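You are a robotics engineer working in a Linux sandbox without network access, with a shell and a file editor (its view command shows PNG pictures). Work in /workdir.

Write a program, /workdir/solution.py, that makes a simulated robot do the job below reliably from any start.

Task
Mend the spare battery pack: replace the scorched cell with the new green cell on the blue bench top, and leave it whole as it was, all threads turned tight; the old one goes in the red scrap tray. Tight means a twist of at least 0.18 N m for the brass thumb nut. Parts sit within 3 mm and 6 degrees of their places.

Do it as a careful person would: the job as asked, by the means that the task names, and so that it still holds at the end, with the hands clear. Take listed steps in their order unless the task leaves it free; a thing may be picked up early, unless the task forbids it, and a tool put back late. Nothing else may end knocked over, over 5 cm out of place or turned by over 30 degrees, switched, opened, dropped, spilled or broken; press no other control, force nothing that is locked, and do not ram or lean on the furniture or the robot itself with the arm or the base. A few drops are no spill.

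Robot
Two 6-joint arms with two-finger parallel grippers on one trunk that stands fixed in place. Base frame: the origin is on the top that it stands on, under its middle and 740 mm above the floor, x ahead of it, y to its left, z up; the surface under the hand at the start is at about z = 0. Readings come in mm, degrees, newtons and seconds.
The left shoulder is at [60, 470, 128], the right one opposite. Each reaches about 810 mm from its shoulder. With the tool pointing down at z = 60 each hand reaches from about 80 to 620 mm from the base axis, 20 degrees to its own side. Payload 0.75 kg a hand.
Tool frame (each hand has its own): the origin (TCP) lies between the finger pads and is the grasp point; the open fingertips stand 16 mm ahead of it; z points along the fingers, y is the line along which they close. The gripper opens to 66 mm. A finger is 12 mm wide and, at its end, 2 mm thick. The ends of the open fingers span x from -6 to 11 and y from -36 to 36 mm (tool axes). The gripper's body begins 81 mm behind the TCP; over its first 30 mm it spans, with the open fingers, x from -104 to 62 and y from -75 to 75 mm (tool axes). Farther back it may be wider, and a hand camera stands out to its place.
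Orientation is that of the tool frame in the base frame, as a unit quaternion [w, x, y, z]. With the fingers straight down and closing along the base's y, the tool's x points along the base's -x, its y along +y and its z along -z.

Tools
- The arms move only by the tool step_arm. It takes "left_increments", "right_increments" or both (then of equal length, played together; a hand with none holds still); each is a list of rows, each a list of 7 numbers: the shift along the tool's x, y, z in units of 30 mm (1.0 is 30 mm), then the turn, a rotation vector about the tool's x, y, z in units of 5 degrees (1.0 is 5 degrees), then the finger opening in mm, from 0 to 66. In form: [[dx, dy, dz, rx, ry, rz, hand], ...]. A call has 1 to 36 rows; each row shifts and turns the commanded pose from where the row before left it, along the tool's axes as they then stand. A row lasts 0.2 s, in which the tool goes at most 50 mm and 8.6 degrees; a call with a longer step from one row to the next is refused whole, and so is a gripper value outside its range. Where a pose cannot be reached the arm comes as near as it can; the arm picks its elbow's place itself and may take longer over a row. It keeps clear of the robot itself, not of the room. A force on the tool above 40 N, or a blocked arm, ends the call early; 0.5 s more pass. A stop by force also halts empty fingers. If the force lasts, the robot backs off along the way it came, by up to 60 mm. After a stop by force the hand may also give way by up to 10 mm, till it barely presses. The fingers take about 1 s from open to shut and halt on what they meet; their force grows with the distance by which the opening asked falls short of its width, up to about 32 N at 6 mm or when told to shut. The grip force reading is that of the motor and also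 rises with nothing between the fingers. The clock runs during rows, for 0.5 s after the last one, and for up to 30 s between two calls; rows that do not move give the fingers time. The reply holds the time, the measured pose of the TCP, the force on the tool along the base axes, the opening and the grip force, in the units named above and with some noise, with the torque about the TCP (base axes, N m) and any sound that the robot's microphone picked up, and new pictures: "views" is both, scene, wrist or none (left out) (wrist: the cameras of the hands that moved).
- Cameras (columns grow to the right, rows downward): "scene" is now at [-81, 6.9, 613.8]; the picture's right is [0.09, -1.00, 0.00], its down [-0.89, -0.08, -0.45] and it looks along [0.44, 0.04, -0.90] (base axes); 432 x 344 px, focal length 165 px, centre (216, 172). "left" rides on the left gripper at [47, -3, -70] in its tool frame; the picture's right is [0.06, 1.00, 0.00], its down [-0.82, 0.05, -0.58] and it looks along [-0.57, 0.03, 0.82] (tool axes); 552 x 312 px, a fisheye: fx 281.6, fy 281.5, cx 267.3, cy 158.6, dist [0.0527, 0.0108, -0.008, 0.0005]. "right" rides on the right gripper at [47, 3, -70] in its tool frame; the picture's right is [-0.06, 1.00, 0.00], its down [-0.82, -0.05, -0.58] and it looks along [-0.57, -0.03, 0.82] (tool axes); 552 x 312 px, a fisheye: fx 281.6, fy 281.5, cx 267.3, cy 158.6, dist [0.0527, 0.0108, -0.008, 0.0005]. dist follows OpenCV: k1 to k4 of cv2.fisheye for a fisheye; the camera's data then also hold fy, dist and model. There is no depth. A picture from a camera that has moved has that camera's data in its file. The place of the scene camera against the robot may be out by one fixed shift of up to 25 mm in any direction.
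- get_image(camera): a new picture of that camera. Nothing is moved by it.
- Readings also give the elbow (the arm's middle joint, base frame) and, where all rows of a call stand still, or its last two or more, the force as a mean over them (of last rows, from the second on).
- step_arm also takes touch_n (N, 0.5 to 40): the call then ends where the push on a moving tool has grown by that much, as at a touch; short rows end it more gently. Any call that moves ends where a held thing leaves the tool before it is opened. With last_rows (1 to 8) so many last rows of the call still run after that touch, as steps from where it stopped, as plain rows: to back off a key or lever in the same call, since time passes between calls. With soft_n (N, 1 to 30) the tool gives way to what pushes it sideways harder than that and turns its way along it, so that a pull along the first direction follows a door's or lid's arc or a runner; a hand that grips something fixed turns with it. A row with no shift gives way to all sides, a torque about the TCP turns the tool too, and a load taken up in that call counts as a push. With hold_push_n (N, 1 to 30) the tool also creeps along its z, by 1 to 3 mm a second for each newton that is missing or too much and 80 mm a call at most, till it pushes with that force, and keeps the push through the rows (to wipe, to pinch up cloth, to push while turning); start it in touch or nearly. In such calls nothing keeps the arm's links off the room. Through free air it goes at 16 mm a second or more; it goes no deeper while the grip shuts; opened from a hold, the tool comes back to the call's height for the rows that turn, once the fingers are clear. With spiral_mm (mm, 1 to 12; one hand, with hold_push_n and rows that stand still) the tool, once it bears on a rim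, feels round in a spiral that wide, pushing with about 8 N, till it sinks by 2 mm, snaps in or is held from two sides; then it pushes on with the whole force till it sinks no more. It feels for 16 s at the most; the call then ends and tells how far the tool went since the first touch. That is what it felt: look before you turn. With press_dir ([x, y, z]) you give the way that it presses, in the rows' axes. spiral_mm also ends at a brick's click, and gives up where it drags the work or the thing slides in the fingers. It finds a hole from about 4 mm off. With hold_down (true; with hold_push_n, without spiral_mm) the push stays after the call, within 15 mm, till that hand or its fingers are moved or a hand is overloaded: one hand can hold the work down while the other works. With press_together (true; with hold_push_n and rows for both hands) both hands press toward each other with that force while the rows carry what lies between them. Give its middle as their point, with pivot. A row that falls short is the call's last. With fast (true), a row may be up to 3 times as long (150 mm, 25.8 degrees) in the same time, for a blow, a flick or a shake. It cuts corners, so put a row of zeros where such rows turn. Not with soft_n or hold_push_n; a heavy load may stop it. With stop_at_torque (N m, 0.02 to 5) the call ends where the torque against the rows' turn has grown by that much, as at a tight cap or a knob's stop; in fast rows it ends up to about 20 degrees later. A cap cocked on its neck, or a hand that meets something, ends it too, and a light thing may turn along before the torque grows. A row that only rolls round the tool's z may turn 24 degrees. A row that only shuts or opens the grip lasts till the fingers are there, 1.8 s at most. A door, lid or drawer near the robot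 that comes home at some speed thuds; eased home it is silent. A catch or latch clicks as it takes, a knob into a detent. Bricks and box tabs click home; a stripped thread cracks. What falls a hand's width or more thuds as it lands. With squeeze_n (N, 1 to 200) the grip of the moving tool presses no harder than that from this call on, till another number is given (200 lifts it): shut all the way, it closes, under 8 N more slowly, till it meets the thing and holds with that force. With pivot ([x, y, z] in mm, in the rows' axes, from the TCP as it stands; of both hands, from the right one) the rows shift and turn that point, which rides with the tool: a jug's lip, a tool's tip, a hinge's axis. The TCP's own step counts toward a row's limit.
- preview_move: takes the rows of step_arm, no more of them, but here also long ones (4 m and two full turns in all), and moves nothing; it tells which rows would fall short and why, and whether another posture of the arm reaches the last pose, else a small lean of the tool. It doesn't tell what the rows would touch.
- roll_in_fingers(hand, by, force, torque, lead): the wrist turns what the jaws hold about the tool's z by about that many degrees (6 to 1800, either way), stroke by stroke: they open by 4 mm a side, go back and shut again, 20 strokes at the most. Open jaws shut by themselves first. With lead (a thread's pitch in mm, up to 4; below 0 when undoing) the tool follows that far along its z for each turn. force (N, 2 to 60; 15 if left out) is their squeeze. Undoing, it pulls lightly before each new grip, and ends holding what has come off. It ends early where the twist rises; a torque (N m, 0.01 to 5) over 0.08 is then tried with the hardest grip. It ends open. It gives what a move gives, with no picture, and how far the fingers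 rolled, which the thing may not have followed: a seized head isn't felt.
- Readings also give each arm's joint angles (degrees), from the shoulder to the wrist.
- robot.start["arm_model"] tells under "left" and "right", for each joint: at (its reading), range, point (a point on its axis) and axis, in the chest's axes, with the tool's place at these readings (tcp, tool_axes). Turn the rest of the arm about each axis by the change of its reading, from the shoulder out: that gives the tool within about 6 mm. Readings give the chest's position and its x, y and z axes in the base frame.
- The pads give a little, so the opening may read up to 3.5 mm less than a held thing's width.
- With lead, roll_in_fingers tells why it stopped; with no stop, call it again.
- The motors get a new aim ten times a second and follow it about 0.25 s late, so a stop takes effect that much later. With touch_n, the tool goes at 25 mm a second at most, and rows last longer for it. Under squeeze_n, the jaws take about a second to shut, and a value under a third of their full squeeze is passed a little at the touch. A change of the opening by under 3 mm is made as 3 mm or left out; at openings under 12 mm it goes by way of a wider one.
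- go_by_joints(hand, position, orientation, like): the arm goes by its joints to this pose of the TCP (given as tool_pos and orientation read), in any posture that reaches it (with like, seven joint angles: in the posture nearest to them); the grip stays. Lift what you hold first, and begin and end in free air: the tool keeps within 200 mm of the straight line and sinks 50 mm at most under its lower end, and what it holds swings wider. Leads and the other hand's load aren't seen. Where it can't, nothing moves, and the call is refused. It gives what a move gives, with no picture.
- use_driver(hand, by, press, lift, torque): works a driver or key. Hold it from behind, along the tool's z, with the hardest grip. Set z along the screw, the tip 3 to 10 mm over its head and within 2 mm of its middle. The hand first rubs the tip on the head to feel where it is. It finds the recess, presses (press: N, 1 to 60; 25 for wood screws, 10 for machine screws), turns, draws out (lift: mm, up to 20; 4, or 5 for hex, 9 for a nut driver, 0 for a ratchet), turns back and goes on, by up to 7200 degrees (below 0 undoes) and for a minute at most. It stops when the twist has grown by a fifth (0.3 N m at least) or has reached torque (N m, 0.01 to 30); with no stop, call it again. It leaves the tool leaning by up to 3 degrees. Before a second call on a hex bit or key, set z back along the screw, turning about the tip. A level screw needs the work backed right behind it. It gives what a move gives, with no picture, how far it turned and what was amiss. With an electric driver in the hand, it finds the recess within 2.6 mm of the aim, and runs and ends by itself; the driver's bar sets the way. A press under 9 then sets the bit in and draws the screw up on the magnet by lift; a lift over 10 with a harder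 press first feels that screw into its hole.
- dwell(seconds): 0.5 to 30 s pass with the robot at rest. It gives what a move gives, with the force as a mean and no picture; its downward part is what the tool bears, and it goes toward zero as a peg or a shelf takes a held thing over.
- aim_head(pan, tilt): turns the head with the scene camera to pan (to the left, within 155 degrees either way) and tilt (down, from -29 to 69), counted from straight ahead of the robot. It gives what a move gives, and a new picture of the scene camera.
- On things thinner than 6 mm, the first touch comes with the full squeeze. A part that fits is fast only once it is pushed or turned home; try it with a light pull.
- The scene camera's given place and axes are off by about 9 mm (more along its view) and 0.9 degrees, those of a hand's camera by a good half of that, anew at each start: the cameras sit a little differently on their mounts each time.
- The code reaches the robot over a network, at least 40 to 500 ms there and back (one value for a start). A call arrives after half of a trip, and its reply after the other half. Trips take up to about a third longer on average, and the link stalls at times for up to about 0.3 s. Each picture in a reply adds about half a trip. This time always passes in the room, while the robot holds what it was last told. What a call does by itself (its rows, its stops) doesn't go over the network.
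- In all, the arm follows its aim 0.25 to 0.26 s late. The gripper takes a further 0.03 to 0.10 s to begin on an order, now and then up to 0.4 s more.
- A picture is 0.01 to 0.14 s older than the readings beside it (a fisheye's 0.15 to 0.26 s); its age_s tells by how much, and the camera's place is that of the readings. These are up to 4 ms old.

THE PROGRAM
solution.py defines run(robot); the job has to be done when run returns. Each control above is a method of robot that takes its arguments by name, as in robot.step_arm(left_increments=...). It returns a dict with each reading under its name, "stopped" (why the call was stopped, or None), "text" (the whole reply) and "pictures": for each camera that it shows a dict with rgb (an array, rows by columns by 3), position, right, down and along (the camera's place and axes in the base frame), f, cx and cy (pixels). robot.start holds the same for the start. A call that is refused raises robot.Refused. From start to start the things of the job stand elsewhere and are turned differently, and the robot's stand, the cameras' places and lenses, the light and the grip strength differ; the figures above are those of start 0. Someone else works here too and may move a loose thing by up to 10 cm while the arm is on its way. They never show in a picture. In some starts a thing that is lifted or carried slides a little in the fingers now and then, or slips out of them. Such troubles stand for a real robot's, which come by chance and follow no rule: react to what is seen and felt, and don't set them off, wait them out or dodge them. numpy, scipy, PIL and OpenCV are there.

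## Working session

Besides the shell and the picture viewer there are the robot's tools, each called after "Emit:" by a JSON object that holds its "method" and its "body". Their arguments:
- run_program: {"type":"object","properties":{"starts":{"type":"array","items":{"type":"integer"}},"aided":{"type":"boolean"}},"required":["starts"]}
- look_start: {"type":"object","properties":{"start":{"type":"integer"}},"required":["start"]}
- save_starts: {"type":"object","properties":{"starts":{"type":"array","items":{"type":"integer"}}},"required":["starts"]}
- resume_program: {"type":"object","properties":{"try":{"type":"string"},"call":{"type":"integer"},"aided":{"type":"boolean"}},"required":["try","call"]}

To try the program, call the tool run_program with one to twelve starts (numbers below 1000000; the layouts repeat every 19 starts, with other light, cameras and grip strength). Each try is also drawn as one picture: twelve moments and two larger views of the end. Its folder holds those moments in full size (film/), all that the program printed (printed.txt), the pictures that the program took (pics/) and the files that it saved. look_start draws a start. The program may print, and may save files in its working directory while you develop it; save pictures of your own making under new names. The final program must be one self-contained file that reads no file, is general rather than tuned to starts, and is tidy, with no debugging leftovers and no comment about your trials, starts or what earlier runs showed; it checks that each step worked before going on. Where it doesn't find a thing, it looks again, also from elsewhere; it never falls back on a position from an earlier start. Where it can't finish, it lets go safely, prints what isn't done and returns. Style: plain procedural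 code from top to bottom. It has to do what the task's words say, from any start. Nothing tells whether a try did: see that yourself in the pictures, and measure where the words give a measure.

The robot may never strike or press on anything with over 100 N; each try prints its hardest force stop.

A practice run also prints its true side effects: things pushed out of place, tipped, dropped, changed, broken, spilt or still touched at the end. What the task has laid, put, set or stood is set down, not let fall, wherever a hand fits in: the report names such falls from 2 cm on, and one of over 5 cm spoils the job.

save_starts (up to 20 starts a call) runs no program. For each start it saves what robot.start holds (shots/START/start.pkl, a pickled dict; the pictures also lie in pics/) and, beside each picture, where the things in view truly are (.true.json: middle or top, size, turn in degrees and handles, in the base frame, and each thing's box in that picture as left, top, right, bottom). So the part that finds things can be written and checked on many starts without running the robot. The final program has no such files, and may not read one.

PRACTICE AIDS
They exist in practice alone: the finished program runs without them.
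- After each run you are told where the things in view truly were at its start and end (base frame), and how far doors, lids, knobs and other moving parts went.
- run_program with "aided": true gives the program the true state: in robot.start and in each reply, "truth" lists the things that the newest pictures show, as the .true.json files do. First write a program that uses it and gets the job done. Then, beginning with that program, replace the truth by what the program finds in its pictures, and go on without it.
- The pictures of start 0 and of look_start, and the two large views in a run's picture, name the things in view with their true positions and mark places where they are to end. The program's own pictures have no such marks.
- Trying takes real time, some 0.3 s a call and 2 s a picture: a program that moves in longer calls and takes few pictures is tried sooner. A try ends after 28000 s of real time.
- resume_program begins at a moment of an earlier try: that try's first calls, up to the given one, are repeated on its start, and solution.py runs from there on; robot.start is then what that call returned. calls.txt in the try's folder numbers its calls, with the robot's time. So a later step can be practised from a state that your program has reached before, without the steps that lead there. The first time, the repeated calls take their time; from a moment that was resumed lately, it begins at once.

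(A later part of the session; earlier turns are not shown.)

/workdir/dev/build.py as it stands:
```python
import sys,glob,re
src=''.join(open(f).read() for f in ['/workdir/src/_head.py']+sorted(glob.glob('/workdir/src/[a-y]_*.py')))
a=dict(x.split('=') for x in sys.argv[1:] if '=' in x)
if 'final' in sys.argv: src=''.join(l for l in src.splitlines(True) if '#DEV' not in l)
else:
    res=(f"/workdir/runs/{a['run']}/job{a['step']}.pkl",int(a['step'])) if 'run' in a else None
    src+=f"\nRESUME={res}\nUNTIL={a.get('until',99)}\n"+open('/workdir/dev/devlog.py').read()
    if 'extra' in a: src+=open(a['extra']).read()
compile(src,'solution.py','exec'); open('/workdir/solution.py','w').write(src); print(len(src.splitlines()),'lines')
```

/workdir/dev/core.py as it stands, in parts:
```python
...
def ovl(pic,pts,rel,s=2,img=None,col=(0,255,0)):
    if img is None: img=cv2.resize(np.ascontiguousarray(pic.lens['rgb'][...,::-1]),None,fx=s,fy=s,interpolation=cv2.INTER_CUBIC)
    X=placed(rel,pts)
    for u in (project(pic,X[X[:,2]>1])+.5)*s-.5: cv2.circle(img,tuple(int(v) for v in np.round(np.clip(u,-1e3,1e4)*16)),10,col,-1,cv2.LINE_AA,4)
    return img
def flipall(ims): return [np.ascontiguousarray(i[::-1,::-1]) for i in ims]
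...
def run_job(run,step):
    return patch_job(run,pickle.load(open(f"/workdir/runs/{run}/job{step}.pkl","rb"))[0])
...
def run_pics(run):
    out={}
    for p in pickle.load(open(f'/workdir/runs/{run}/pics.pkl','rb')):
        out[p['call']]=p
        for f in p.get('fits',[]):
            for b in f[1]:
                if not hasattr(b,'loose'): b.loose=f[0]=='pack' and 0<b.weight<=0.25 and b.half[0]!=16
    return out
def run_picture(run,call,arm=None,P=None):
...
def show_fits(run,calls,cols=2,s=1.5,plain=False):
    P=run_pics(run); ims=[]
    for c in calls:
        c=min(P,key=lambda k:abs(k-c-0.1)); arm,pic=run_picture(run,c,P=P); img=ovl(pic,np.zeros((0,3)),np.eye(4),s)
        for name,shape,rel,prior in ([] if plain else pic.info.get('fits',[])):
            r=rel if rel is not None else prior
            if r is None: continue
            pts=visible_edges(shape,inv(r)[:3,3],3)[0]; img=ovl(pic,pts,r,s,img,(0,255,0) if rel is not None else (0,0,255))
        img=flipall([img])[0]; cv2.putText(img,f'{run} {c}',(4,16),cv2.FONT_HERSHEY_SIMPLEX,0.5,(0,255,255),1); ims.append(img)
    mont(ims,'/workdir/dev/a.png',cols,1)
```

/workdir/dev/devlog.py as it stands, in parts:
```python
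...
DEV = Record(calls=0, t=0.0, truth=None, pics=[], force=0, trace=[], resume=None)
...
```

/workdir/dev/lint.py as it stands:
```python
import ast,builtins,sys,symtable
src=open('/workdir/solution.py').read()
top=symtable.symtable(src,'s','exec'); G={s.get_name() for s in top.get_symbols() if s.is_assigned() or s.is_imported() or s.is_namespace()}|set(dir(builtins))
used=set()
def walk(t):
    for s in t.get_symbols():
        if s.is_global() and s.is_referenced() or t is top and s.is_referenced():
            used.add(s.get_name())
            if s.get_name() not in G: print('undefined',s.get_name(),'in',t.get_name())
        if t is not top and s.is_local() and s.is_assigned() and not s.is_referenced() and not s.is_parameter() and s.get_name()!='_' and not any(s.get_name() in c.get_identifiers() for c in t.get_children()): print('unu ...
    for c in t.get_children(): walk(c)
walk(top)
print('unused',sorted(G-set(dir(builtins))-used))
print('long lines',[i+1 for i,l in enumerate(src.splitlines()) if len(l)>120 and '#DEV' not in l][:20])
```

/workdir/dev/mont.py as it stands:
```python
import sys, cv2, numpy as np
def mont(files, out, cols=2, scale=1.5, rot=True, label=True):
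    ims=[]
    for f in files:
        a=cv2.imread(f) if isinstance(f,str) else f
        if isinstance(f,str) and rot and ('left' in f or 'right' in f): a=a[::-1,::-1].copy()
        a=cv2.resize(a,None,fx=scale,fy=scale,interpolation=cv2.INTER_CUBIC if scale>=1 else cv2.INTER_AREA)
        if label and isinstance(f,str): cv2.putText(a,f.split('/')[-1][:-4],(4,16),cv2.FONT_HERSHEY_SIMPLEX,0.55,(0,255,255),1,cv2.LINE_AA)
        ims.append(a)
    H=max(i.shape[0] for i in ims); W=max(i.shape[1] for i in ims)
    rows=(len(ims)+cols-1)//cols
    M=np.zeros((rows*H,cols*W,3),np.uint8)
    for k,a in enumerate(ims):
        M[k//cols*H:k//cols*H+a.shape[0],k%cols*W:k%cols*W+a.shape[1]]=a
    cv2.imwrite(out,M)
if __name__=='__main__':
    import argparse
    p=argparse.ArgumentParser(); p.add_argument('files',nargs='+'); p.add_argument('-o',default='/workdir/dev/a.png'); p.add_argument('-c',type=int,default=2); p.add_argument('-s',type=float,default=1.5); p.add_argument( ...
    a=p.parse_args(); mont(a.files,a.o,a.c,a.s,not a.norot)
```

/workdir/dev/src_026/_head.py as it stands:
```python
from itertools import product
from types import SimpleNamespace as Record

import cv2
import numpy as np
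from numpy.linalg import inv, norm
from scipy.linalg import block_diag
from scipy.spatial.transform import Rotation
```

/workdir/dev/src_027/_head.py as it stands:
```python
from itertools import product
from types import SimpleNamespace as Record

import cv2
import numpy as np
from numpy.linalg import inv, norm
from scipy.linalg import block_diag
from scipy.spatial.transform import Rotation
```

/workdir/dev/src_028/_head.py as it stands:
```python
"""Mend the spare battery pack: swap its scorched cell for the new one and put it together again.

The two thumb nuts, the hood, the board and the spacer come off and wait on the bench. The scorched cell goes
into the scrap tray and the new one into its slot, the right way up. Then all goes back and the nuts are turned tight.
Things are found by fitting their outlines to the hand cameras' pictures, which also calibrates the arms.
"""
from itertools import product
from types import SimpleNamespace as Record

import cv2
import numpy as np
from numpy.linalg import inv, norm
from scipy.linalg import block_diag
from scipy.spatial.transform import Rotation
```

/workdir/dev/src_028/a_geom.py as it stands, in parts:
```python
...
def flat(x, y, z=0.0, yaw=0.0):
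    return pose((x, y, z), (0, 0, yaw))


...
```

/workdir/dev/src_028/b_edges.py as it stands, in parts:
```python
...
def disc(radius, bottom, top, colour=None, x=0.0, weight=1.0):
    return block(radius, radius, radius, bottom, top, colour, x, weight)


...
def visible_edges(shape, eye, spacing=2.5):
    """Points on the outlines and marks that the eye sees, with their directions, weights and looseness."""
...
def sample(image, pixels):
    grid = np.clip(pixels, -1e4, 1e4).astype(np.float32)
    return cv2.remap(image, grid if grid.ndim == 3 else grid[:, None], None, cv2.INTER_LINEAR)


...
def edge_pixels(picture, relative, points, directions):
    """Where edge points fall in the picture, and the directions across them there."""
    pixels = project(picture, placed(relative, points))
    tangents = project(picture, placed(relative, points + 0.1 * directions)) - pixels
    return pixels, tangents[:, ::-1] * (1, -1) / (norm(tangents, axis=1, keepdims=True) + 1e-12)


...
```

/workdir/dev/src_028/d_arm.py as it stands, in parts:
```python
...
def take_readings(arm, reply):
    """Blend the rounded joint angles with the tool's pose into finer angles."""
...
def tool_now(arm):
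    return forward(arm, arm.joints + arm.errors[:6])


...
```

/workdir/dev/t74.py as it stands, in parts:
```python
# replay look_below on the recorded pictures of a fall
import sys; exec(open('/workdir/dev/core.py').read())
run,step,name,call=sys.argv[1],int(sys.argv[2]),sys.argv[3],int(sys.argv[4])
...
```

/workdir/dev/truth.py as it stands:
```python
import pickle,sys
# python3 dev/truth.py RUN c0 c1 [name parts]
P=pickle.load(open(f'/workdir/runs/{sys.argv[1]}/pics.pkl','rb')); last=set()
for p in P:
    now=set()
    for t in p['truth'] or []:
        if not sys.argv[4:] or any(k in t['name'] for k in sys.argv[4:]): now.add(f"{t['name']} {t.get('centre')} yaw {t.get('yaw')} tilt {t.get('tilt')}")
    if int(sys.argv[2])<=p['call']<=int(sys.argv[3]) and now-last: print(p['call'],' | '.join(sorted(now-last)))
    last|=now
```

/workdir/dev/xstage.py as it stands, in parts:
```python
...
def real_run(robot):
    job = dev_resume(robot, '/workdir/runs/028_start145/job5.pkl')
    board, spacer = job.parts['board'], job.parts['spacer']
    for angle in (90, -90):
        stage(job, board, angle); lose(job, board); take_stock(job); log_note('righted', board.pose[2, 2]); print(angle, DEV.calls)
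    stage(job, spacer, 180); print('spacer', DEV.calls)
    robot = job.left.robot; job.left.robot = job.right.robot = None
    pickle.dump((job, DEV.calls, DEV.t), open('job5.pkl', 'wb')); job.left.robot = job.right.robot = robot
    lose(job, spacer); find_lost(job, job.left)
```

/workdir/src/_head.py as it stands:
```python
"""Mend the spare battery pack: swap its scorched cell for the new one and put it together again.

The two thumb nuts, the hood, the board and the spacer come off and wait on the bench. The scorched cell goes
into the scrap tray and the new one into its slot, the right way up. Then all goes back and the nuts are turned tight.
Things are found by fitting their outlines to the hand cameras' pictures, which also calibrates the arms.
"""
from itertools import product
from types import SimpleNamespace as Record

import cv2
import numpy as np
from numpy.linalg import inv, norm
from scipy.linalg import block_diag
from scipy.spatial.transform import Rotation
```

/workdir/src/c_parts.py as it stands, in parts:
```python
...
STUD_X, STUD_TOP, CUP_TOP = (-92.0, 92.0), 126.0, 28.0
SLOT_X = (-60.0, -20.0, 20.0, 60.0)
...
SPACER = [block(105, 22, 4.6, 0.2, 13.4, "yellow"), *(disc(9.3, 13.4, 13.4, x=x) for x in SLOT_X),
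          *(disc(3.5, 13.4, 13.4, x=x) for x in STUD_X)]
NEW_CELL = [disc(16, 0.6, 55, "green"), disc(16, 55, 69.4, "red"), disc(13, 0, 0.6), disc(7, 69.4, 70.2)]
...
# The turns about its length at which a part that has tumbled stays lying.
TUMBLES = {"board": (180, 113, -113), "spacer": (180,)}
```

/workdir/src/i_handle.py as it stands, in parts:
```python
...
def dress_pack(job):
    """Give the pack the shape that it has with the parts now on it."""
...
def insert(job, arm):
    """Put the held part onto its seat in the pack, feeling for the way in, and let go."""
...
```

```bash
cd /workdir && grep -v "settle [0-9]" runs/031_start145/log.txt | sed 's/np.float64//g; s/array//g' | cut -c1-230 | awk 'NR>6' | grep -v "hold board w 22\|hold board w 36" | head -120; python3 dev/truth.py 031_start145 340 600 board spacer | awk '{k=$NF; if(k!=l)print; l=k}' | cut -c1-150
```

```text
  [331] r board [205.4  38.3 236. ] 89.7 d [ 5.76 -2.93  2.35 -0.1  -0.54 -0.03] 0.94/-0.18/171 0.93/-0.18/170 0.90/-0.18/167
  [333] r board [200.8  41.2 235.4] 90.3 d [ 0.22  1.02  0.04  0.01 -0.02  0.01] 0.97/0.03/181 0.96/0.04/178 0.97/0.03/179
  [335] r settle glide [ 0.32  0.27  0.55 -0.04  0.    0.19] F [-1.2, -4.1, -1.9]
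  [345] l board [209.2  50.2 244.7] 91.0 d [ 0.54  4.98  5.63 -0.03  1.18 -0.76] 0.61/0.46/67 0.60/0.14/67 0.42/0.56/37
  [347] l board [206.4  47.  239.9] 90.7 d [-0.24 -2.28 -4.48  0.14  0.35 -0.38] 0.61/0.45/68 0.43/0.22/39 0.42/0.11/41
  [350] l settle glide [ 0.35  0.43 -0.39  0.14  0.15  0.04] F [0.9, -0.3, 2.8]
  [354] l hold board w 17.0 [-3.08  0.98 -2.87 -0.77  1.09  0.11] 0.70/0.43/112 0.55/0.55/82 0.63/0.30/89
  [355] spot board [370. 440.] 180.0 61.44135340330022 0
  [359] l hold board w 17.0 [-0.72  0.19  1.58  0.54  0.22 -0.13] 0.68/-0.20/118 0.66/-0.18/113 0.58/-0.23/96
  [363] l settle glide [ 0.94  0.12  2.87  0.13  0.06 -0.42] F [-0.5, -2.3, 14.4]
  [366] l board [369.8 440.4  21.9] 179.2 d [-1.22  0.23  0.06  0.9   0.1  -0.38] 0.77/0.06/89 0.79/0.08/93 0.55/0.05/48
  [366] staged board 90 [[-1.0, 0.0, -0.02, 369.04], [0.01, 0.41, -0.91, 441.44], [0.01, -0.91, -0.41, 21.55], [0.0, 0.0, 0.0, 1.0]]
  [374] below [(398, ([369., 442.,  18.]), (-0.39)), (426, ([369., 443.,  18.]), (-0.4)), (456, ([368., 443.,  18.]), (-0.41))]
  [378] l board [369.4 441.6  20. ] 179.3 d [ 1.34 -0.92  1.53  0.6   0.13 -0.12] 0.85/0.16/107 0.82/0.18/104 0.52/0.14/57
  [380] l board [369.1 442.   19.9] 179.2 d [ 0.1  -0.13  0.06 -0.56  0.01 -0.  ] 0.73/0.83/100 0.80/0.93/77 0.80/0.93/76
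  [382] l settle glide [-0.29 -0.75 -0.03 -0.2  -0.07 -0.36] F [0.1, -0.3, 1.4]
  [385] l hold board w 17.0 NO 0.53/-0.70/67 0.55/-0.49/66 0.46/-0.41/51
  [387] l hold board w 16.9 NO 0.52/-0.58/77 0.48/-0.65/57 0.48/-0.65/56
  [392] l hold board w 16.9 NO 0.50/0.27/60 0.36/-0.29/33 0.32/-0.35/26
  [394] r board [213.   48.3 252.4] 90.4 d [ 1.44 -2.24  0.99 -0.48  0.44  0.14] 0.92/0.58/160 0.92/0.58/160 0.91/0.57/161
  [396] r board [216.5  46.6 252.7] 90.1 d [ 0.39 -0.22  0.16 -0.12 -0.15  0.28] 0.90/0.66/155 0.90/0.66/152 0.89/0.67/151
  [398] r settle glide [ 0.73 -0.35 -1.39 -0.29  0.1  -0.13] F [0.8, -0.2, 2.6]
  [408] l board [200.4  39.7 233. ] 89.9 d [-0.26  0.31 -0.65 -0.72  0.26 -0.18] 0.78/0.73/127 0.68/0.74/103 0.60/0.73/83
  [410] l board [199.2  39.8 233.4] 90.1 d [-0.1   0.45  0.36  0.82  0.38 -0.13] 0.84/0.58/146 0.83/0.58/138 0.82/0.58/137
  [412] l settle glide [ 0.65  0.11  1.16 -0.26  0.11 -0.02] F [-1.9, 3.1, -0.5]
  [417] spot board [180. 110.] 90.0 65.88184987764043 0
  [424] l settle glide [-0.23  0.09  1.16  0.14  0.18 -0.03] F [-0.9, 0.0, 9.0]
  [427] l board [179.8 110.1   0.5] 89.9 d [ 0.14 -0.03  0.36  0.12 -0.18 -0.03] 0.90/0.93/165 0.90/0.93/165 0.90/0.93/165
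  [427] righted 0.9999885859089013
  [430] l board [180.1 110.6   0.2] 90.0 d [ 0.26  0.28 -0.38 -0.23 -0.08  0.04] 0.83/0.91/148 0.83/0.92/148 0.83/0.91/147
  [432] l board [180.  110.7   0.3] 90.1 d [-0.25  0.06  0.    0.15  0.24  0.06] 0.80/0.94/147 0.80/0.94/148 0.80/0.94/146
  [434] l settle glide [ 0.12 -0.1  -0.16 -0.11 -0.05  0.05] F [0.3, -0.7, 2.7]
  [444] r board [200.5  39.9 235. ] 90.0 d [ 0.51 -0.55  0.98 -0.09 -0.26  0.21] 0.96/-0.11/180 0.97/-0.11/180 0.97/-0.11/179
  [446] r board [201.3  40.2 235.3] 89.9 d [ 0.2   0.63  0.04 -0.   -0.07  0.07] 0.97/0.03/181 0.96/0.03/178 0.96/0.03/177
  [449] r settle glide [-0.01  0.27 -0.96 -0.19  0.05 -0.08] F [-0.7, -0.1, 2.3]
  [459] l board [189.1  46.3 241.3] 90.9 d [-0.03 -2.28 -1.11  0.07  0.52  0.26] 0.55/0.06/43 0.42/-0.45/42 0.51/-0.10/38
  [461] l board [190.4  38.5 234.8] 90.5 d [ 1.59 -7.58 -6.    0.03  0.3  -0.75] 0.54/0.26/51 0.38/0.38/37 0.44/0.45/33
  [465] l board [188.5  39.9 239.7] 91.1 d [ 0.36 -7.71 -4.95 -0.12  0.88  0.17] 0.60/-0.55/64 0.46/-0.32/49 0.48/-0.19/41
  [467] l board [189.   32.9 240.4] 90.4 d [ 0.34 -6.69  0.33 -0.1  -0.26 -0.65] 0.63/-0.52/62 0.55/-0.02/59 0.59/-0.34/55
  [470] l settle glide [ 0.32  0.06  0.2  -0.29  0.01 -0.18] F [-1.8, 4.0, -1.0]
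  [474] l hold board w 17.6 NO 0.57/-0.92/99 0.54/-0.96/88 0.48/-0.97/75
  [475] spot board [160. 130.] 90.0 67.90928391776444 0
  [478] l hold board w 17.4 NO 0.52/-0.89/82 0.54/-0.86/90 0.51/-0.70/78
  [482] l settle glide [-0.33  0.34 -0.49  0.12  0.16  0.01] F [1.0, 0.4, 1.8]
  [485] l board [159.1 134.9  20.1] 91.1 d [-0.5   4.5   1.61 -0.1   1.61  1.04] 0.79/0.34/92 0.77/0.36/98 0.80/0.33/93
  [485] staged board -90 [[-0.02, 0.42, 0.91, 158.45], [1.0, 0.01, 0.02, 135.27], [0.0, 0.91, -0.42, 21.12], [0.0, 0.0, 0.0, 1.0]]
  [493] below [(537, ([159., 135.,  20.]), (-0.41)), (546, ([159., 134.,  20.]), (-0.41)), (289, ([159., 134.,  21.]), (-0.41)), (547, ([159., 135.,  20.]), (-0.4)), (447, ([159., 135.,  20.]), (-0.4))]
  [497] l board [159.4 135.   21. ] 91.1 d [ 0.51  0.25  1.17  0.08  0.94 -0.3 ] 0.76/0.37/99 0.74/0.39/99 0.75/0.37/96
  [499] l board [158.9 135.6  20.8] 91.1 d [ 0.09  0.34 -0.96 -0.06  0.42 -0.07] 0.71/0.08/88 0.69/0.08/87 0.52/0.20/56
  [501] l settle glide [-0.76 -0.62 -0.41 -0.22  0.31 -0.1 ] F [0.3, -0.6, 1.4]
  [504] l hold board w 17.0 NO 0.46/-0.86/77 0.46/-0.89/77 0.45/-0.87/75
  [506] l hold board w 17.0 NO 0.47/-0.97/60 0.43/-1.00/50 0.43/-1.00/50
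  [510] l hold board w 16.9 NO 0.45/-0.61/57 0.45/-0.64/55 0.45/-0.66/55
  [512] r board [187.6  45.1 242.7] 90.2 d [-0.86 -2.72  0.72 -0.25 -0.41  0.19] 0.86/0.86/146 0.86/0.86/144 0.86/0.86/142
  [514] r board [186.6  44.9 242.6] 90.1 d [-0.03  0.3  -0.09 -0.05 -0.24  0.16] 0.89/0.89/154 0.89/0.89/153 0.89/0.89/150
  [517] r settle glide [ 1.04 -0.72 -0.48 -0.31  0.09 -0.08] F [-1.5, -4.2, -2.7]
  [527] l board [198.7  40.  228.4] 90.3 d [-0.88 -0.33 -2.44  0.25  0.62 -0.34] 0.81/0.70/131 0.59/0.56/83 0.59/0.56/80
  [529] l board [198.8  41.1 229. ] 90.5 d [ 0.24  0.69 -0.28 -0.13  0.4  -0.23] 0.85/0.69/151 0.86/0.69/149 0.85/0.69/146
  [531] l settle glide [-0.29 -0.16  0.67 -0.17  0.01  0.  ] F [0.4, 0.6, 1.2]
  [536] spot board [180. 110.] 90.0 65.88348880874226 0
  [543] l settle glide [-0.56  0.08  0.9   0.14  0.2  -0.18] F [-0.2, 1.2, 10.5]
  [546] l board [179.6 110.    0.6] 89.9 d [ 0.27 -0.13  0.72  0.13 -0.23  0.12] 0.85/0.95/155 0.86/0.95/157 0.85/0.95/155
  [546] righted 0.9999888179100922
  [551] l pack [ 43.9 199.3   0. ] 68.6 d [ 0.07  0.4   0.   -0.   -0.    0.02] 0.86/0.91/306t 0.85/0.91/304 0.85/0.91/304 e [ 1.22  0.29  0.1  -4.08  1.41 -0.45]
  [553] l pack [ 43.9 199.3  -0. ] 68.6 d [-0.03  0.04 -0.   -0.   -0.    0.02] 0.89/0.89/319t 0.89/0.88/318 0.89/0.89/317 e [ 1.22  0.28  0.12 -4.08  1.43 -0.45]
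  [555] l settle glide [ 0.08  0.27  0.02 -0.1   0.13 -0.19] F [0.0, -1.1, 1.5]
  [557] l hold spacer w 43.6 [-0.25 -0.07 -0.13 -0.18 -0.06  0.08] 0.94/0.98/341
  [559] l hold spacer w 43.6 [-0.06  0.06  0.27 -0.21 -0.21 -0.01] 0.93/0.95/328
  [563] l hold spacer w 43.6 [ 0.05 -0.14 -0.22  0.19  0.08  0.12] 0.92/0.71/323
  [565] r spacer [199.1  40.7 234.6] 90.0 d [ 1.47  0.97  0.98 -0.   -0.49  0.51] 0.94/0.26/190 0.94/0.26/189 0.94/0.26/187
  [567] r spacer [200.1  40.4 236.2] 90.0 d [ 0.34 -0.32  1.47 -0.13 -0.02  0.08] 0.89/0.37/183 0.89/0.37/181 0.89/0.37/180
  [569] r settle glide [ 0.63  0.42  1.8   0.25 -0.33 -0.15] F [-1.2, -2.3, -1.5]
  [573] r hold spacer w 43.6 [ 0.33 -1.09 -0.16 -0.06  0.16  0.02] 0.98/0.36/278 0.98/0.36/279 0.98/0.36/278
  [577] r hold spacer w 43.6 [ 0.16 -0.11 -0.01 -0.06  0.09 -0.11] 0.97/1.00/281
  [579] l spacer [197.9  47.2 241.7] 90.7 d [-0.47 -0.1  -0.03 -0.14  0.38  0.05] 0.98/0.92/119 0.97/0.92/116 0.97/0.92/115
  [581] l spacer [197.3  46.3 241.8] 90.7 d [ 0.18 -0.59  0.09 -0.09  0.13 -0.14] 0.98/0.80/123 0.98/0.81/119 0.98/0.80/119
  [584] l settle glide [ 0.06 -0.09  0.29 -0.1   0.02  0.03] F [-2.3, 3.5, -1.7]
  [588] l hold spacer w 43.6 [-0.56  0.02  0.07  0.09 -0.04  0.28] 0.98/0.69/177
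  [589] spot spacer [330. 360.] 180.0 67.96240625545924 0
  [592] STOP left stopped in row 1 (left hand): the held thing left the tool; the commanded pose is now the measured one [-1.9, 0.2, 0.4]
  [592] Traceback (most recent call last):
  File "solution.py", line 1888, in run
    try: real_run(robot)
         ~~~~~~~~^^^^^^^
  File "solution.py", line 1911, in real_run
    stage(job, spacer, 180); print('spacer', DEV.calls)
    ~~~~~^^^^^^^^^^^^^^^^^^
  File "solution.py", line 1902, in stage
    park(job, use(job, job.left))
    ~~~~^^^^^^^^^^^^^^^^^^^^^^^^^
  File "solution.py", line 1256, in park
    if set_down(arm, place):
       ~~~~~~~~^^^^^^^^^^^^
  File "solution.py", line 1243, in set_down
    look_past_load(arm)
    ~~~~~~~~~~~~~~^^^^^
  File "solution.py", line 1198, in look_past_load
    picture = look(arm)
  File "solution.py", line 755, in look
    return new_picture(arm, play(arm, still(arm), views="wrist")["pictures"][arm.name])
                            ~~~~^^^^^^^^^^^^^^^^^^^^^^^^^^^^^^^^
  File "solution.py", line 736, in play
    return heed(arm, arm.robot.step_arm(**{arm.name + "_increments": rows}, **options))
  File "solution.py", line 730, in heed
    raise Trouble(f"the {arm.lost.name} slipped out of the {arm.name} hand")
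<run_path>.Trouble: the spacer slipped out of the left hand

343 contact board [199.0, 41.0, 238.0] yaw -90.0 tilt 90
359 contact board [375.0, 429.0, 43.0] yaw -1.0 tilt 113
366 contact board [375.0, 428.0, 16.0] yaw -1.0 tilt 114
387 contact board [375.0, 431.0, 45.0] yaw -1.0 tilt 113
392 contact board [207.0, 44.0, 250.0] yaw -90.0 tilt 90
406 contact board [204.0, 44.0, 241.0] yaw -91.0 tilt 45
420 contact board [185.0, 107.0, 41.0] yaw -90.0 tilt 0
442 contact board [204.0, 44.0, 242.0] yaw -91.0 tilt 45
453 contact board [204.0, 45.0, 241.0] yaw -90.0 tilt 46
457 contact board [204.0, 44.0, 241.0] yaw -90.0 tilt 90
474 contact board [202.0, 42.0, 247.0] yaw -86.0 tilt 93
478 contact board [177.0, 130.0, 57.0] yaw -89.0 tilt 113
485 contact board [174.0, 131.0, 16.0] yaw -89.0 tilt 114
510 contact board [202.0, 41.0, 241.0] yaw -90.0 tilt 90
525 contact board [203.0, 44.0, 238.0] yaw -90.0 tilt 45
529 contact board [203.0, 44.0, 237.0] yaw -90.0 tilt 46
539 contact board [185.0, 106.0, 40.0] yaw -90.0 tilt 0
563 yellow cell spacer [202.0, 40.0, 239.0] yaw -90.0 tilt 45
577 yellow cell spacer [201.0, 37.0, 237.0] yaw -90.0 tilt 135
592 yellow cell spacer [337.0, 356.0, 7.0] yaw -1.0 tilt 180
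```

```bash
cd /workdir && cat > dev/t75.py <<'E'
import sys; exec(open('/workdir/dev/core.py').read())
run='031_start145'; P=run_pics(run); job=run_job('028_start145',5); ims=[]
for c in (579,581,588,577):
    arm,pic=run_picture(run,c,getattr(job,P[c]['name']),P)
    rel=[f[2] for f in P[c]['fits'] if f[2] is not None][0]
    shape=SPACER+[disc(float(sys.argv[1]),0.2,0.2,x=x) for x in SLOT_X]
    ims.append(flipall([ovl(pic,visible_edges(shape,inv(rel)[:3,3],3)[0],rel,1.6)])[0])
    out=[]
    for r in np.arange(15,19.1,.25):
        pts,d,_,_=visible_edges([disc(r,0.2,0.2,x=x) for x in SLOT_X],inv(rel)[:3,3],1.5); px,n=edge_pixels(pic,rel,pts,d)
        out.append((r,int((norm(sample(pic.rgb,px+.8*n)-sample(pic.rgb,px-.8*n),axis=2)*sample(pic.clear,px)).sum())))
    print(c,[(float(a),b) for a,b in out])
mont(ims,'/workdir/dev/a.png',2,1)
E
python3 dev/t75.py 16.6
```

```text
579 [(15.0, 3251), (15.25, 4611), (15.5, 6757), (15.75, 9023), (16.0, 11794), (16.25, 13556), (16.5, 14242), (16.75, 14280), (17.0, 12638), (17.25, 10606), (17.5, 7863), (17.75, 5384), (18.0, 3499), (18.25, 2011), (18.5, 1156), (18.75, 701), (19.0, 534)]
581 [(15.0, 2894), (15.25, 3888), (15.5, 5743), (15.75, 7843), (16.0, 10390), (16.25, 12178), (16.5, 13176), (16.75, 13553), (17.0, 12248), (17.25, 10471), (17.5, 7871), (17.75, 5326), (18.0, 3402), (18.25, 1918), (18.5, 1139), (18.75, 724), (19.0, 555)]
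588 [(15.0, 2454), (15.25, 3311), (15.5, 4687), (15.75, 6076), (16.0, 7494), (16.25, 8248), (16.5, 8573), (16.75, 8820), (17.0, 8400), (17.25, 7947), (17.5, 6921), (17.75, 5597), (18.0, 4234), (18.25, 2784), (18.5, 1738), (18.75, 1092), (19.0, 760)]
577 [(15.0, 14671), (15.25, 16052), (15.5, 18286), (15.75, 20077), (16.0, 22906), (16.25, 24847), (16.5, 26073), (16.75, 27114), (17.0, 25629), (17.25, 23673), (17.5, 20197), (17.75, 16900), (18.0, 14685), (18.25, 12362), (18.5, 10872), (18.75, 9342), (19.0, 8152)]
```

View /workdir/dev/a.png

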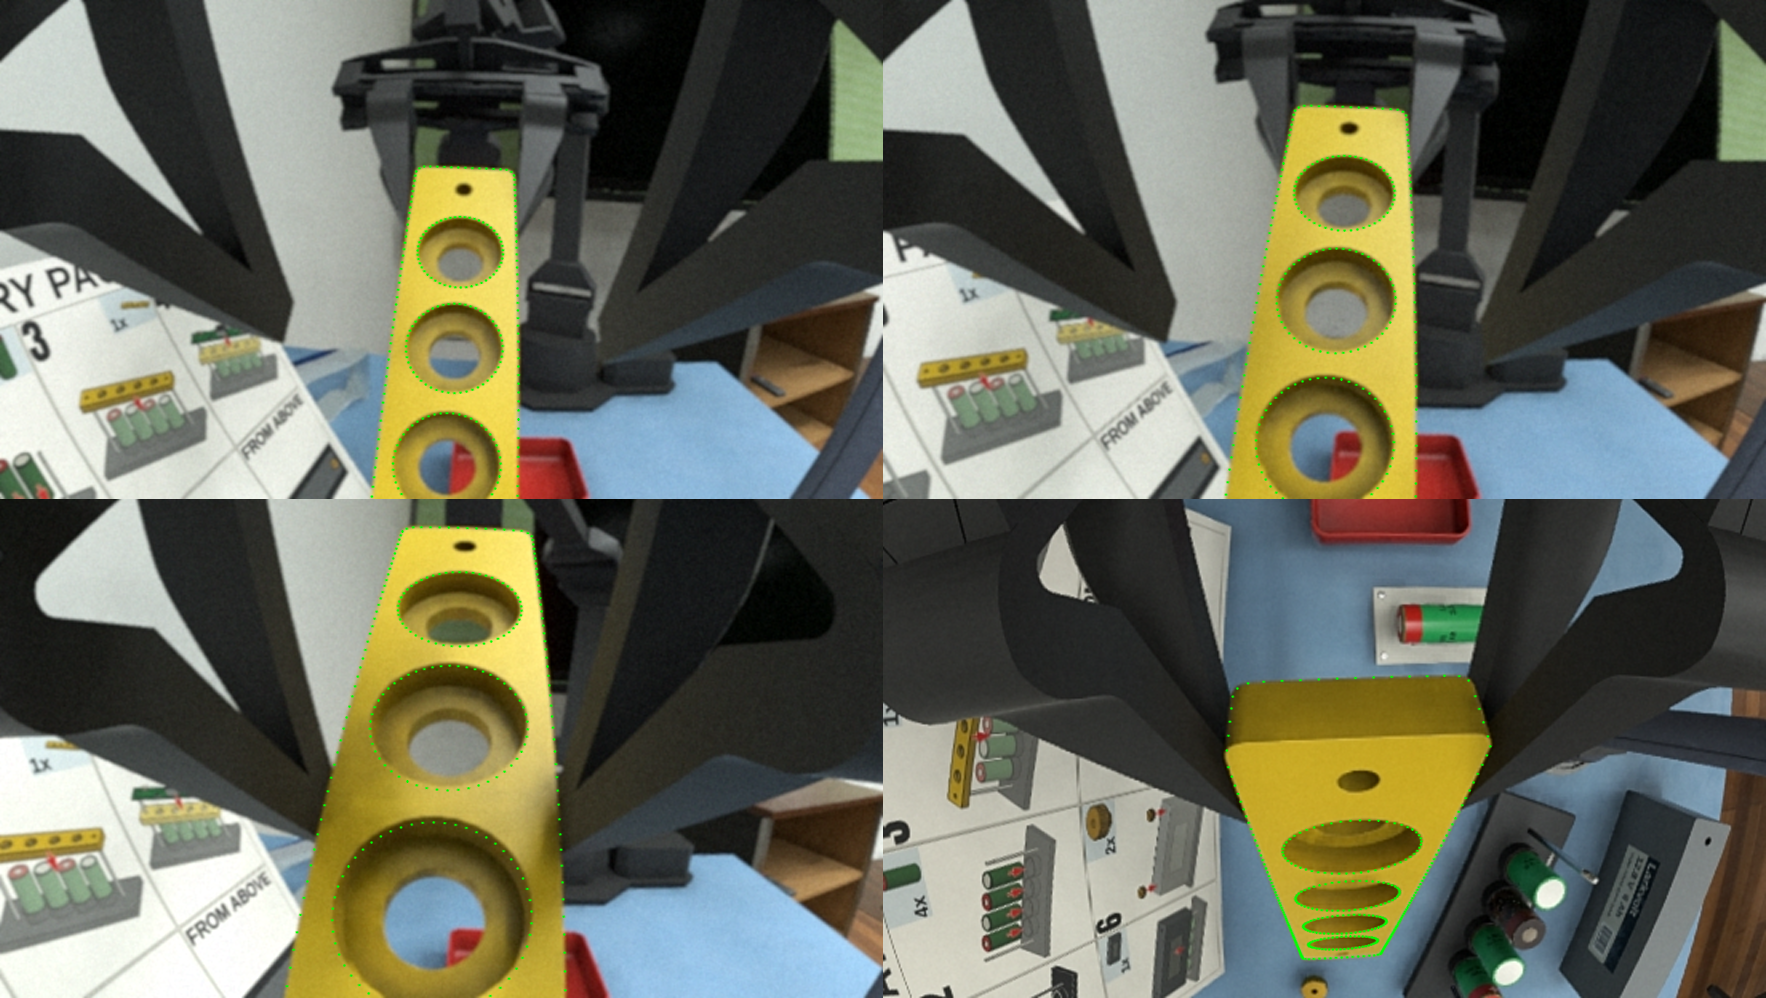

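```bash
cd /workdir && python3 - <<'E'
import sys; sys.path.insert(0,'/workdir/dev'); from ed import *
sub('c_parts','''          *(disc(3.5, 13.4, 13.4, x=x) for x in STUD_X)]''','''          *(disc(3.5, 13.4, 13.4, x=x) for x in STUD_X), *(disc(16.6, 0.2, 0.2, x=x) for x in SLOT_X)]''')
sub('c_parts','(180, 113, -113)','(180, 114, -114)')
E
cat > dev/x145.py <<'E'

def new_job(robot): return None
def dev_start(robot, job):
    job, DEV.calls, DEV.t = pickle.load(open('/workdir/runs/028_start145/job5.pkl', 'rb')); DEV.resume = 5; DEV.calls = 592
    job.left.robot = job.right.robot = robot
    for arm in (job.left, job.right): take_readings(arm, robot.start); arm.aim = arm.joints
    arm, spacer, board = job.left, job.parts['spacer'], job.parts['board']
    P = [p for p in pickle.load(open('/workdir/runs/031_start145/pics.pkl', 'rb')) if p['call'] == 588][0]
    spacer.shape = SPACER; spacer.spot = None; dress_pack(job); spacer.pose = tool_now(arm) @ P['hold']; arm.lost = spacer; arm.opening = 0.0; job.right.opening = 66.0
    board.pose = flat(179.6, 110, .6, 89.9)
    return job
E
tail -2 runs/031_start145/calls.txt; python3 dev/build.py extra=dev/x145.py
```

```text
591 1410.9 s step_arm
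592 1411.5 s step_arm
1901 lines
```

Emit:
{"method": "resume_program", "body": {"try": "031_start145", "call": 592, "aided": true}}

```text
start 145: the program ran to its end; ended at 2610 s after 559 calls; force stops 0; side effects: none; picture: runs/032_start145/film.png
truly, at the start (base frame, mm): battery pack base middle [48.0, 194.0, 63.0], turned -112.0 degrees; green cell middle [102.0, -79.0, 22.0], turned -90.0 degrees; battery pack hood middle [48.0, 194.0, 65.0], turned -112.0 degrees; brass thumb nut middle [82.0, 280.0, 124.0], turned -112.0 degrees; brass thumb nut middle [14.0, 109.0, 124.0], turned -112.0 degrees; scrap top [140.0, -205.0, 4.0], turned -90.0 degrees; bench meter range knob middle [274.0, 529.0, 50.0], turned to 0.0 degrees (shut 0.0, open 180.0); bench meter middle [395.0, 600.0, 45.0], turned -85.0 degrees; safety goggles middle [410.0, -370.0, 37.0], turned -115.0 degrees; red scrap tray middle [140.0, -205.0, 16.0], turned -90.0 degrees; battery leaflet middle [390.0, 28.0, 133.0], turned -96.0 degrees
truly, at the end (base frame, mm): battery pack base middle [47.0, 196.0, 63.0], turned -112.0 degrees; battery pack hood middle [46.0, 195.0, 65.0], turned -113.0 degrees; brass thumb nut middle [82.0, 281.0, 124.0], turned 167.0 degrees; brass thumb nut middle [13.0, 111.0, 124.0], turned 36.0 degrees; scorched cell middle [147.0, -206.0, 20.0], turned -29.0 degrees; scrap top [142.0, -206.0, 4.0], turned -90.0 degrees; bench meter range knob middle [274.0, 529.0, 50.0], turned to 0.0 degrees (shut 0.0, open 180.0); safety goggles middle [410.0, -370.0, 37.0], turned -115.0 degrees; bench meter middle [395.0, 600.0, 45.0], turned -85.0 degrees; red scrap tray middle [142.0, -206.0, 16.0], turned -90.0 degrees
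truly, parts that move: bench meter range knob turns from 0 (shut) to 180 (open) degrees: 0 at the start, 0 to 0 on the way, 0 at the end
5:592 6:673 7:683 8:725 9:780 Trying again: the spacer slipped out of the left hand.
10:831 11:859 12:894 13:1070 The pack is mended.
end call 1151 t 2610.2
```

```bash
cd /workdir; grep "below\|AGAIN\|patch\|sits\|STOP" runs/032_start145/log.txt | sed 's/np.float64//g; s/array//g' | cut -c1-260
```

```text
  [601] below [(641, ([331., 358.,  -1.]), (1.0)), (1678, ([331., 358.,  12.]), (-1.0)), (660, ([330., 359.,  -1.]), (1.0)), (1672, ([331., 359.,  12.]), (-1.0)), (658, ([331., 359.,  -1.]), (1.0)), (1680, ([331., 359.,  12.]), (-1.0))]
  [725] patch 1796
  [780] sits new cell [ 0.29 -0.09 -0.07]
  [794] STOP left stopped in row 8 (left hand): the held thing left the tool; the commanded pose is now the measured one [2.3, -0.3, 1.1]
  [794] ! AGAIN the spacer slipped out of the left hand
  [802] below [(957, ([332., 370.,  -1.]), (1.0)), (958, ([332., 370.,  -1.]), (1.0)), (959, ([332., 371.,  -1.]), (1.0))]
  [831] sits spacer [-0.36 -0.23  0.06  0.41 -0.54  0.61]
  [859] sits board [-0.31 -0.69 -0.85 -0.22 -0.74  0.56]
  [894] sits hood [0.95 0.46 0.24 0.12 0.78 0.91]
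  [935] sits nut [-0.07 -0.12 -0.27]
  [1046] STOP left stopped in row 3 (left hand): the torque grew by the amount asked; the commanded pose is now the measured one [0.5, -2.6, -2.4]
  [1095] sits nut [0.12 0.26 0.47]
  [1125] STOP left stopped in row 3 (left hand): the torque grew by the amount asked; the commanded pose is now the measured one [-0.8, -3.6, 0.6]
```

```bash
cd /workdir && cp -r src dev/src_033 && python3 dev/build.py final && python3 dev/lint.py; grep -n "DEV\|log_\|open(\|pickle\|truth" solution.py; python3 - <<'E'
import re
s=open('/workdir/solution.py').read()
print('triple blank', len(re.findall(r'\n\n\n\n',s)), 'maxlen', max(map(len,s.splitlines())))
for m in re.finditer(r'(\n*)# -{20,}',s): print(len(m.group(1)),end=' ')
E
sed -n 1,22p solution.py; grep -n "print(" solution.py
```

```text
1813 lines
unused local along in visible_edges
unused local brightness in calibrate_mount
unused local score in search
unused local loose in locate_load
unused local plan in footprint
unused local vacant in dress_pack
unused ['run']
long lines []
triple blank 0 maxlen 118
3 3 2 2 2 2 2 2 2 2 2 2 2 """Mend the spare battery pack: swap its scorched cell for the new one and put it together again.

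The two thumb nuts, the hood, the board and the spacer come off and wait on the bench. The scorched cell goes
into the scrap tray and the new one into its slot, the right way up. Then all goes back and the nuts are turned tight.
Things are found by fitting their outlines to the hand cameras' pictures, which also calibrates the arms.
"""
from itertools import product
from types import SimpleNamespace as Record

import cv2
import numpy as np
from numpy.linalg import inv, norm
from scipy.linalg import block_diag
from scipy.spatial.transform import Rotation


# ------------------------------------------------------------------ geometry
# Poses are 4 x 4 matrices in millimetres; angles are in degrees.

def rotation(vector):
    return cv2.Rodrigues(np.radians(np.asarray(vector, float)))[0]

970:def footprint(shape, place):
980:        corners = grid_cells(footprint(thing.shape, place))
989:    grip, foot = rest @ inv(hold), footprint(thing.shape, rest)
1261:        unknown = map_values(job.leeway, footprint(thing.shape, view @ arm.hold)) == 0
1787:            print(f"Trying again: {trouble}.")
1799:            print(f"The {arm.name} hand is not clear: {trouble}.")
1809:            print(f"Stopped: {trouble}. Not done: {', '.join(name for name, _, _ in steps[number:])}.")
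1812:        print("The pack is mended.")
```

```bash
cd /workdir && cat dev/build.py && wc -l solution.py src/*.py && grep -n -B3 '^# ---' solution.py | head -80
```

```text
import sys,glob,re
src=''.join(open(f).read() for f in ['/workdir/src/_head.py']+sorted(glob.glob('/workdir/src/[a-y]_*.py')))
a=dict(x.split('=') for x in sys.argv[1:] if '=' in x)
if 'final' in sys.argv: src=''.join(l for l in src.splitlines(True) if '#DEV' not in l)
else:
    res=(f"/workdir/runs/{a['run']}/job{a['step']}.pkl",int(a['step'])) if 'run' in a else None
    src+=f"\nRESUME={res}\nUNTIL={a.get('until',99)}\n"+open('/workdir/dev/devlog.py').read()
    if 'extra' in a: src+=open(a['extra']).read()
compile(src,'solution.py','exec'); open('/workdir/solution.py','w').write(src); print(len(src.splitlines()),'lines')
  1813 solution.py
    16 src/_head.py
    60 src/a_geom.py
   180 src/b_edges.py
    38 src/c_parts.py
   109 src/d_arm.py
   102 src/e_vision.py
   198 src/f_find.py
   163 src/g_motion.py
   177 src/h_survey.py
   352 src/i_handle.py
   108 src/j_nuts.py
   123 src/k_cells.py
    95 src/k_lost.py
   113 src/l_run.py
  3647 total
14-from scipy.spatial.transform import Rotation
15-
16-
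17:# ------------------------------------------------------------------ geometry
--
74-    return left @ right
75-
76-
77:# ------------------------------------------------------------------ shapes and their edges
--
255-    strain = np.r_[state - prior, play] @ stiffness @ np.r_[state - prior, play]
256-    return Record(state=state, covariance=inv(normal)[:-3, :-3], share=share, support=share * agree.sum() - strain)
257-
258:# ------------------------------------------------------------------ the things of the job
--
293-# The turns about its length at which a part that has tumbled stays lying.
294-TUMBLES = {"board": (180, 114, -114), "spacer": (180,)}
295-
296:# ------------------------------------------------------------------ the arms
--
402-    beyond = np.maximum(arm.limits[:, 0] + 8 - joints, joints - arm.limits[:, 1] + 8)
403-    return max(stretch - 565, 0) + 10 * np.maximum(beyond, 0).sum()
404-
405:# ------------------------------------------------------------------ pictures
--
504-            mask_fingers(arm, picture)
505-    return fit.share > 0.5
506-
507:# ------------------------------------------------------------------ finding things
--
700-            cv2.fillPoly(covered, [np.clip(pixels, -3000, 3000).astype(np.int32)], 1)
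701-    picture.clear = picture.clear * (1 - cv2.dilate(covered, np.ones((9, 9), np.uint8)))
702-
703:# ------------------------------------------------------------------ moving
--
859-            break
860-    return gap(tool_now(arm), goal)[:3] @ direction
861-
862:# ------------------------------------------------------------------ getting to know the bench
--
1035-        raise Trouble(f"the bench has no room for the {arm.load.name}")
1036-    return best
1037-
1038:# ------------------------------------------------------------------ handling parts
--
1383-        shift(taker, -45 * tool_now(taker)[:3, 2])
1384-    raise Trouble(f"the {taker.name} hand does not get hold of the {thing.name}")
1385-
1386:# ------------------------------------------------------------------ the thumb nuts
--
1489-            return
1490-    raise Trouble("a nut does not turn tight")
1491-
1492:# ------------------------------------------------------------------ the cells
--
1610-        fetch_cell(job, job.new, job.left)
1611-        insert(job, job.left)
1612-
1613:# ------------------------------------------------------------------ when something falls
--
1704-        if part.spot is None and part.pose[2, 2] < 0.3:
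1705-            set_upright(job, part)
1706-
1707:# ------------------------------------------------------------------ the job
```

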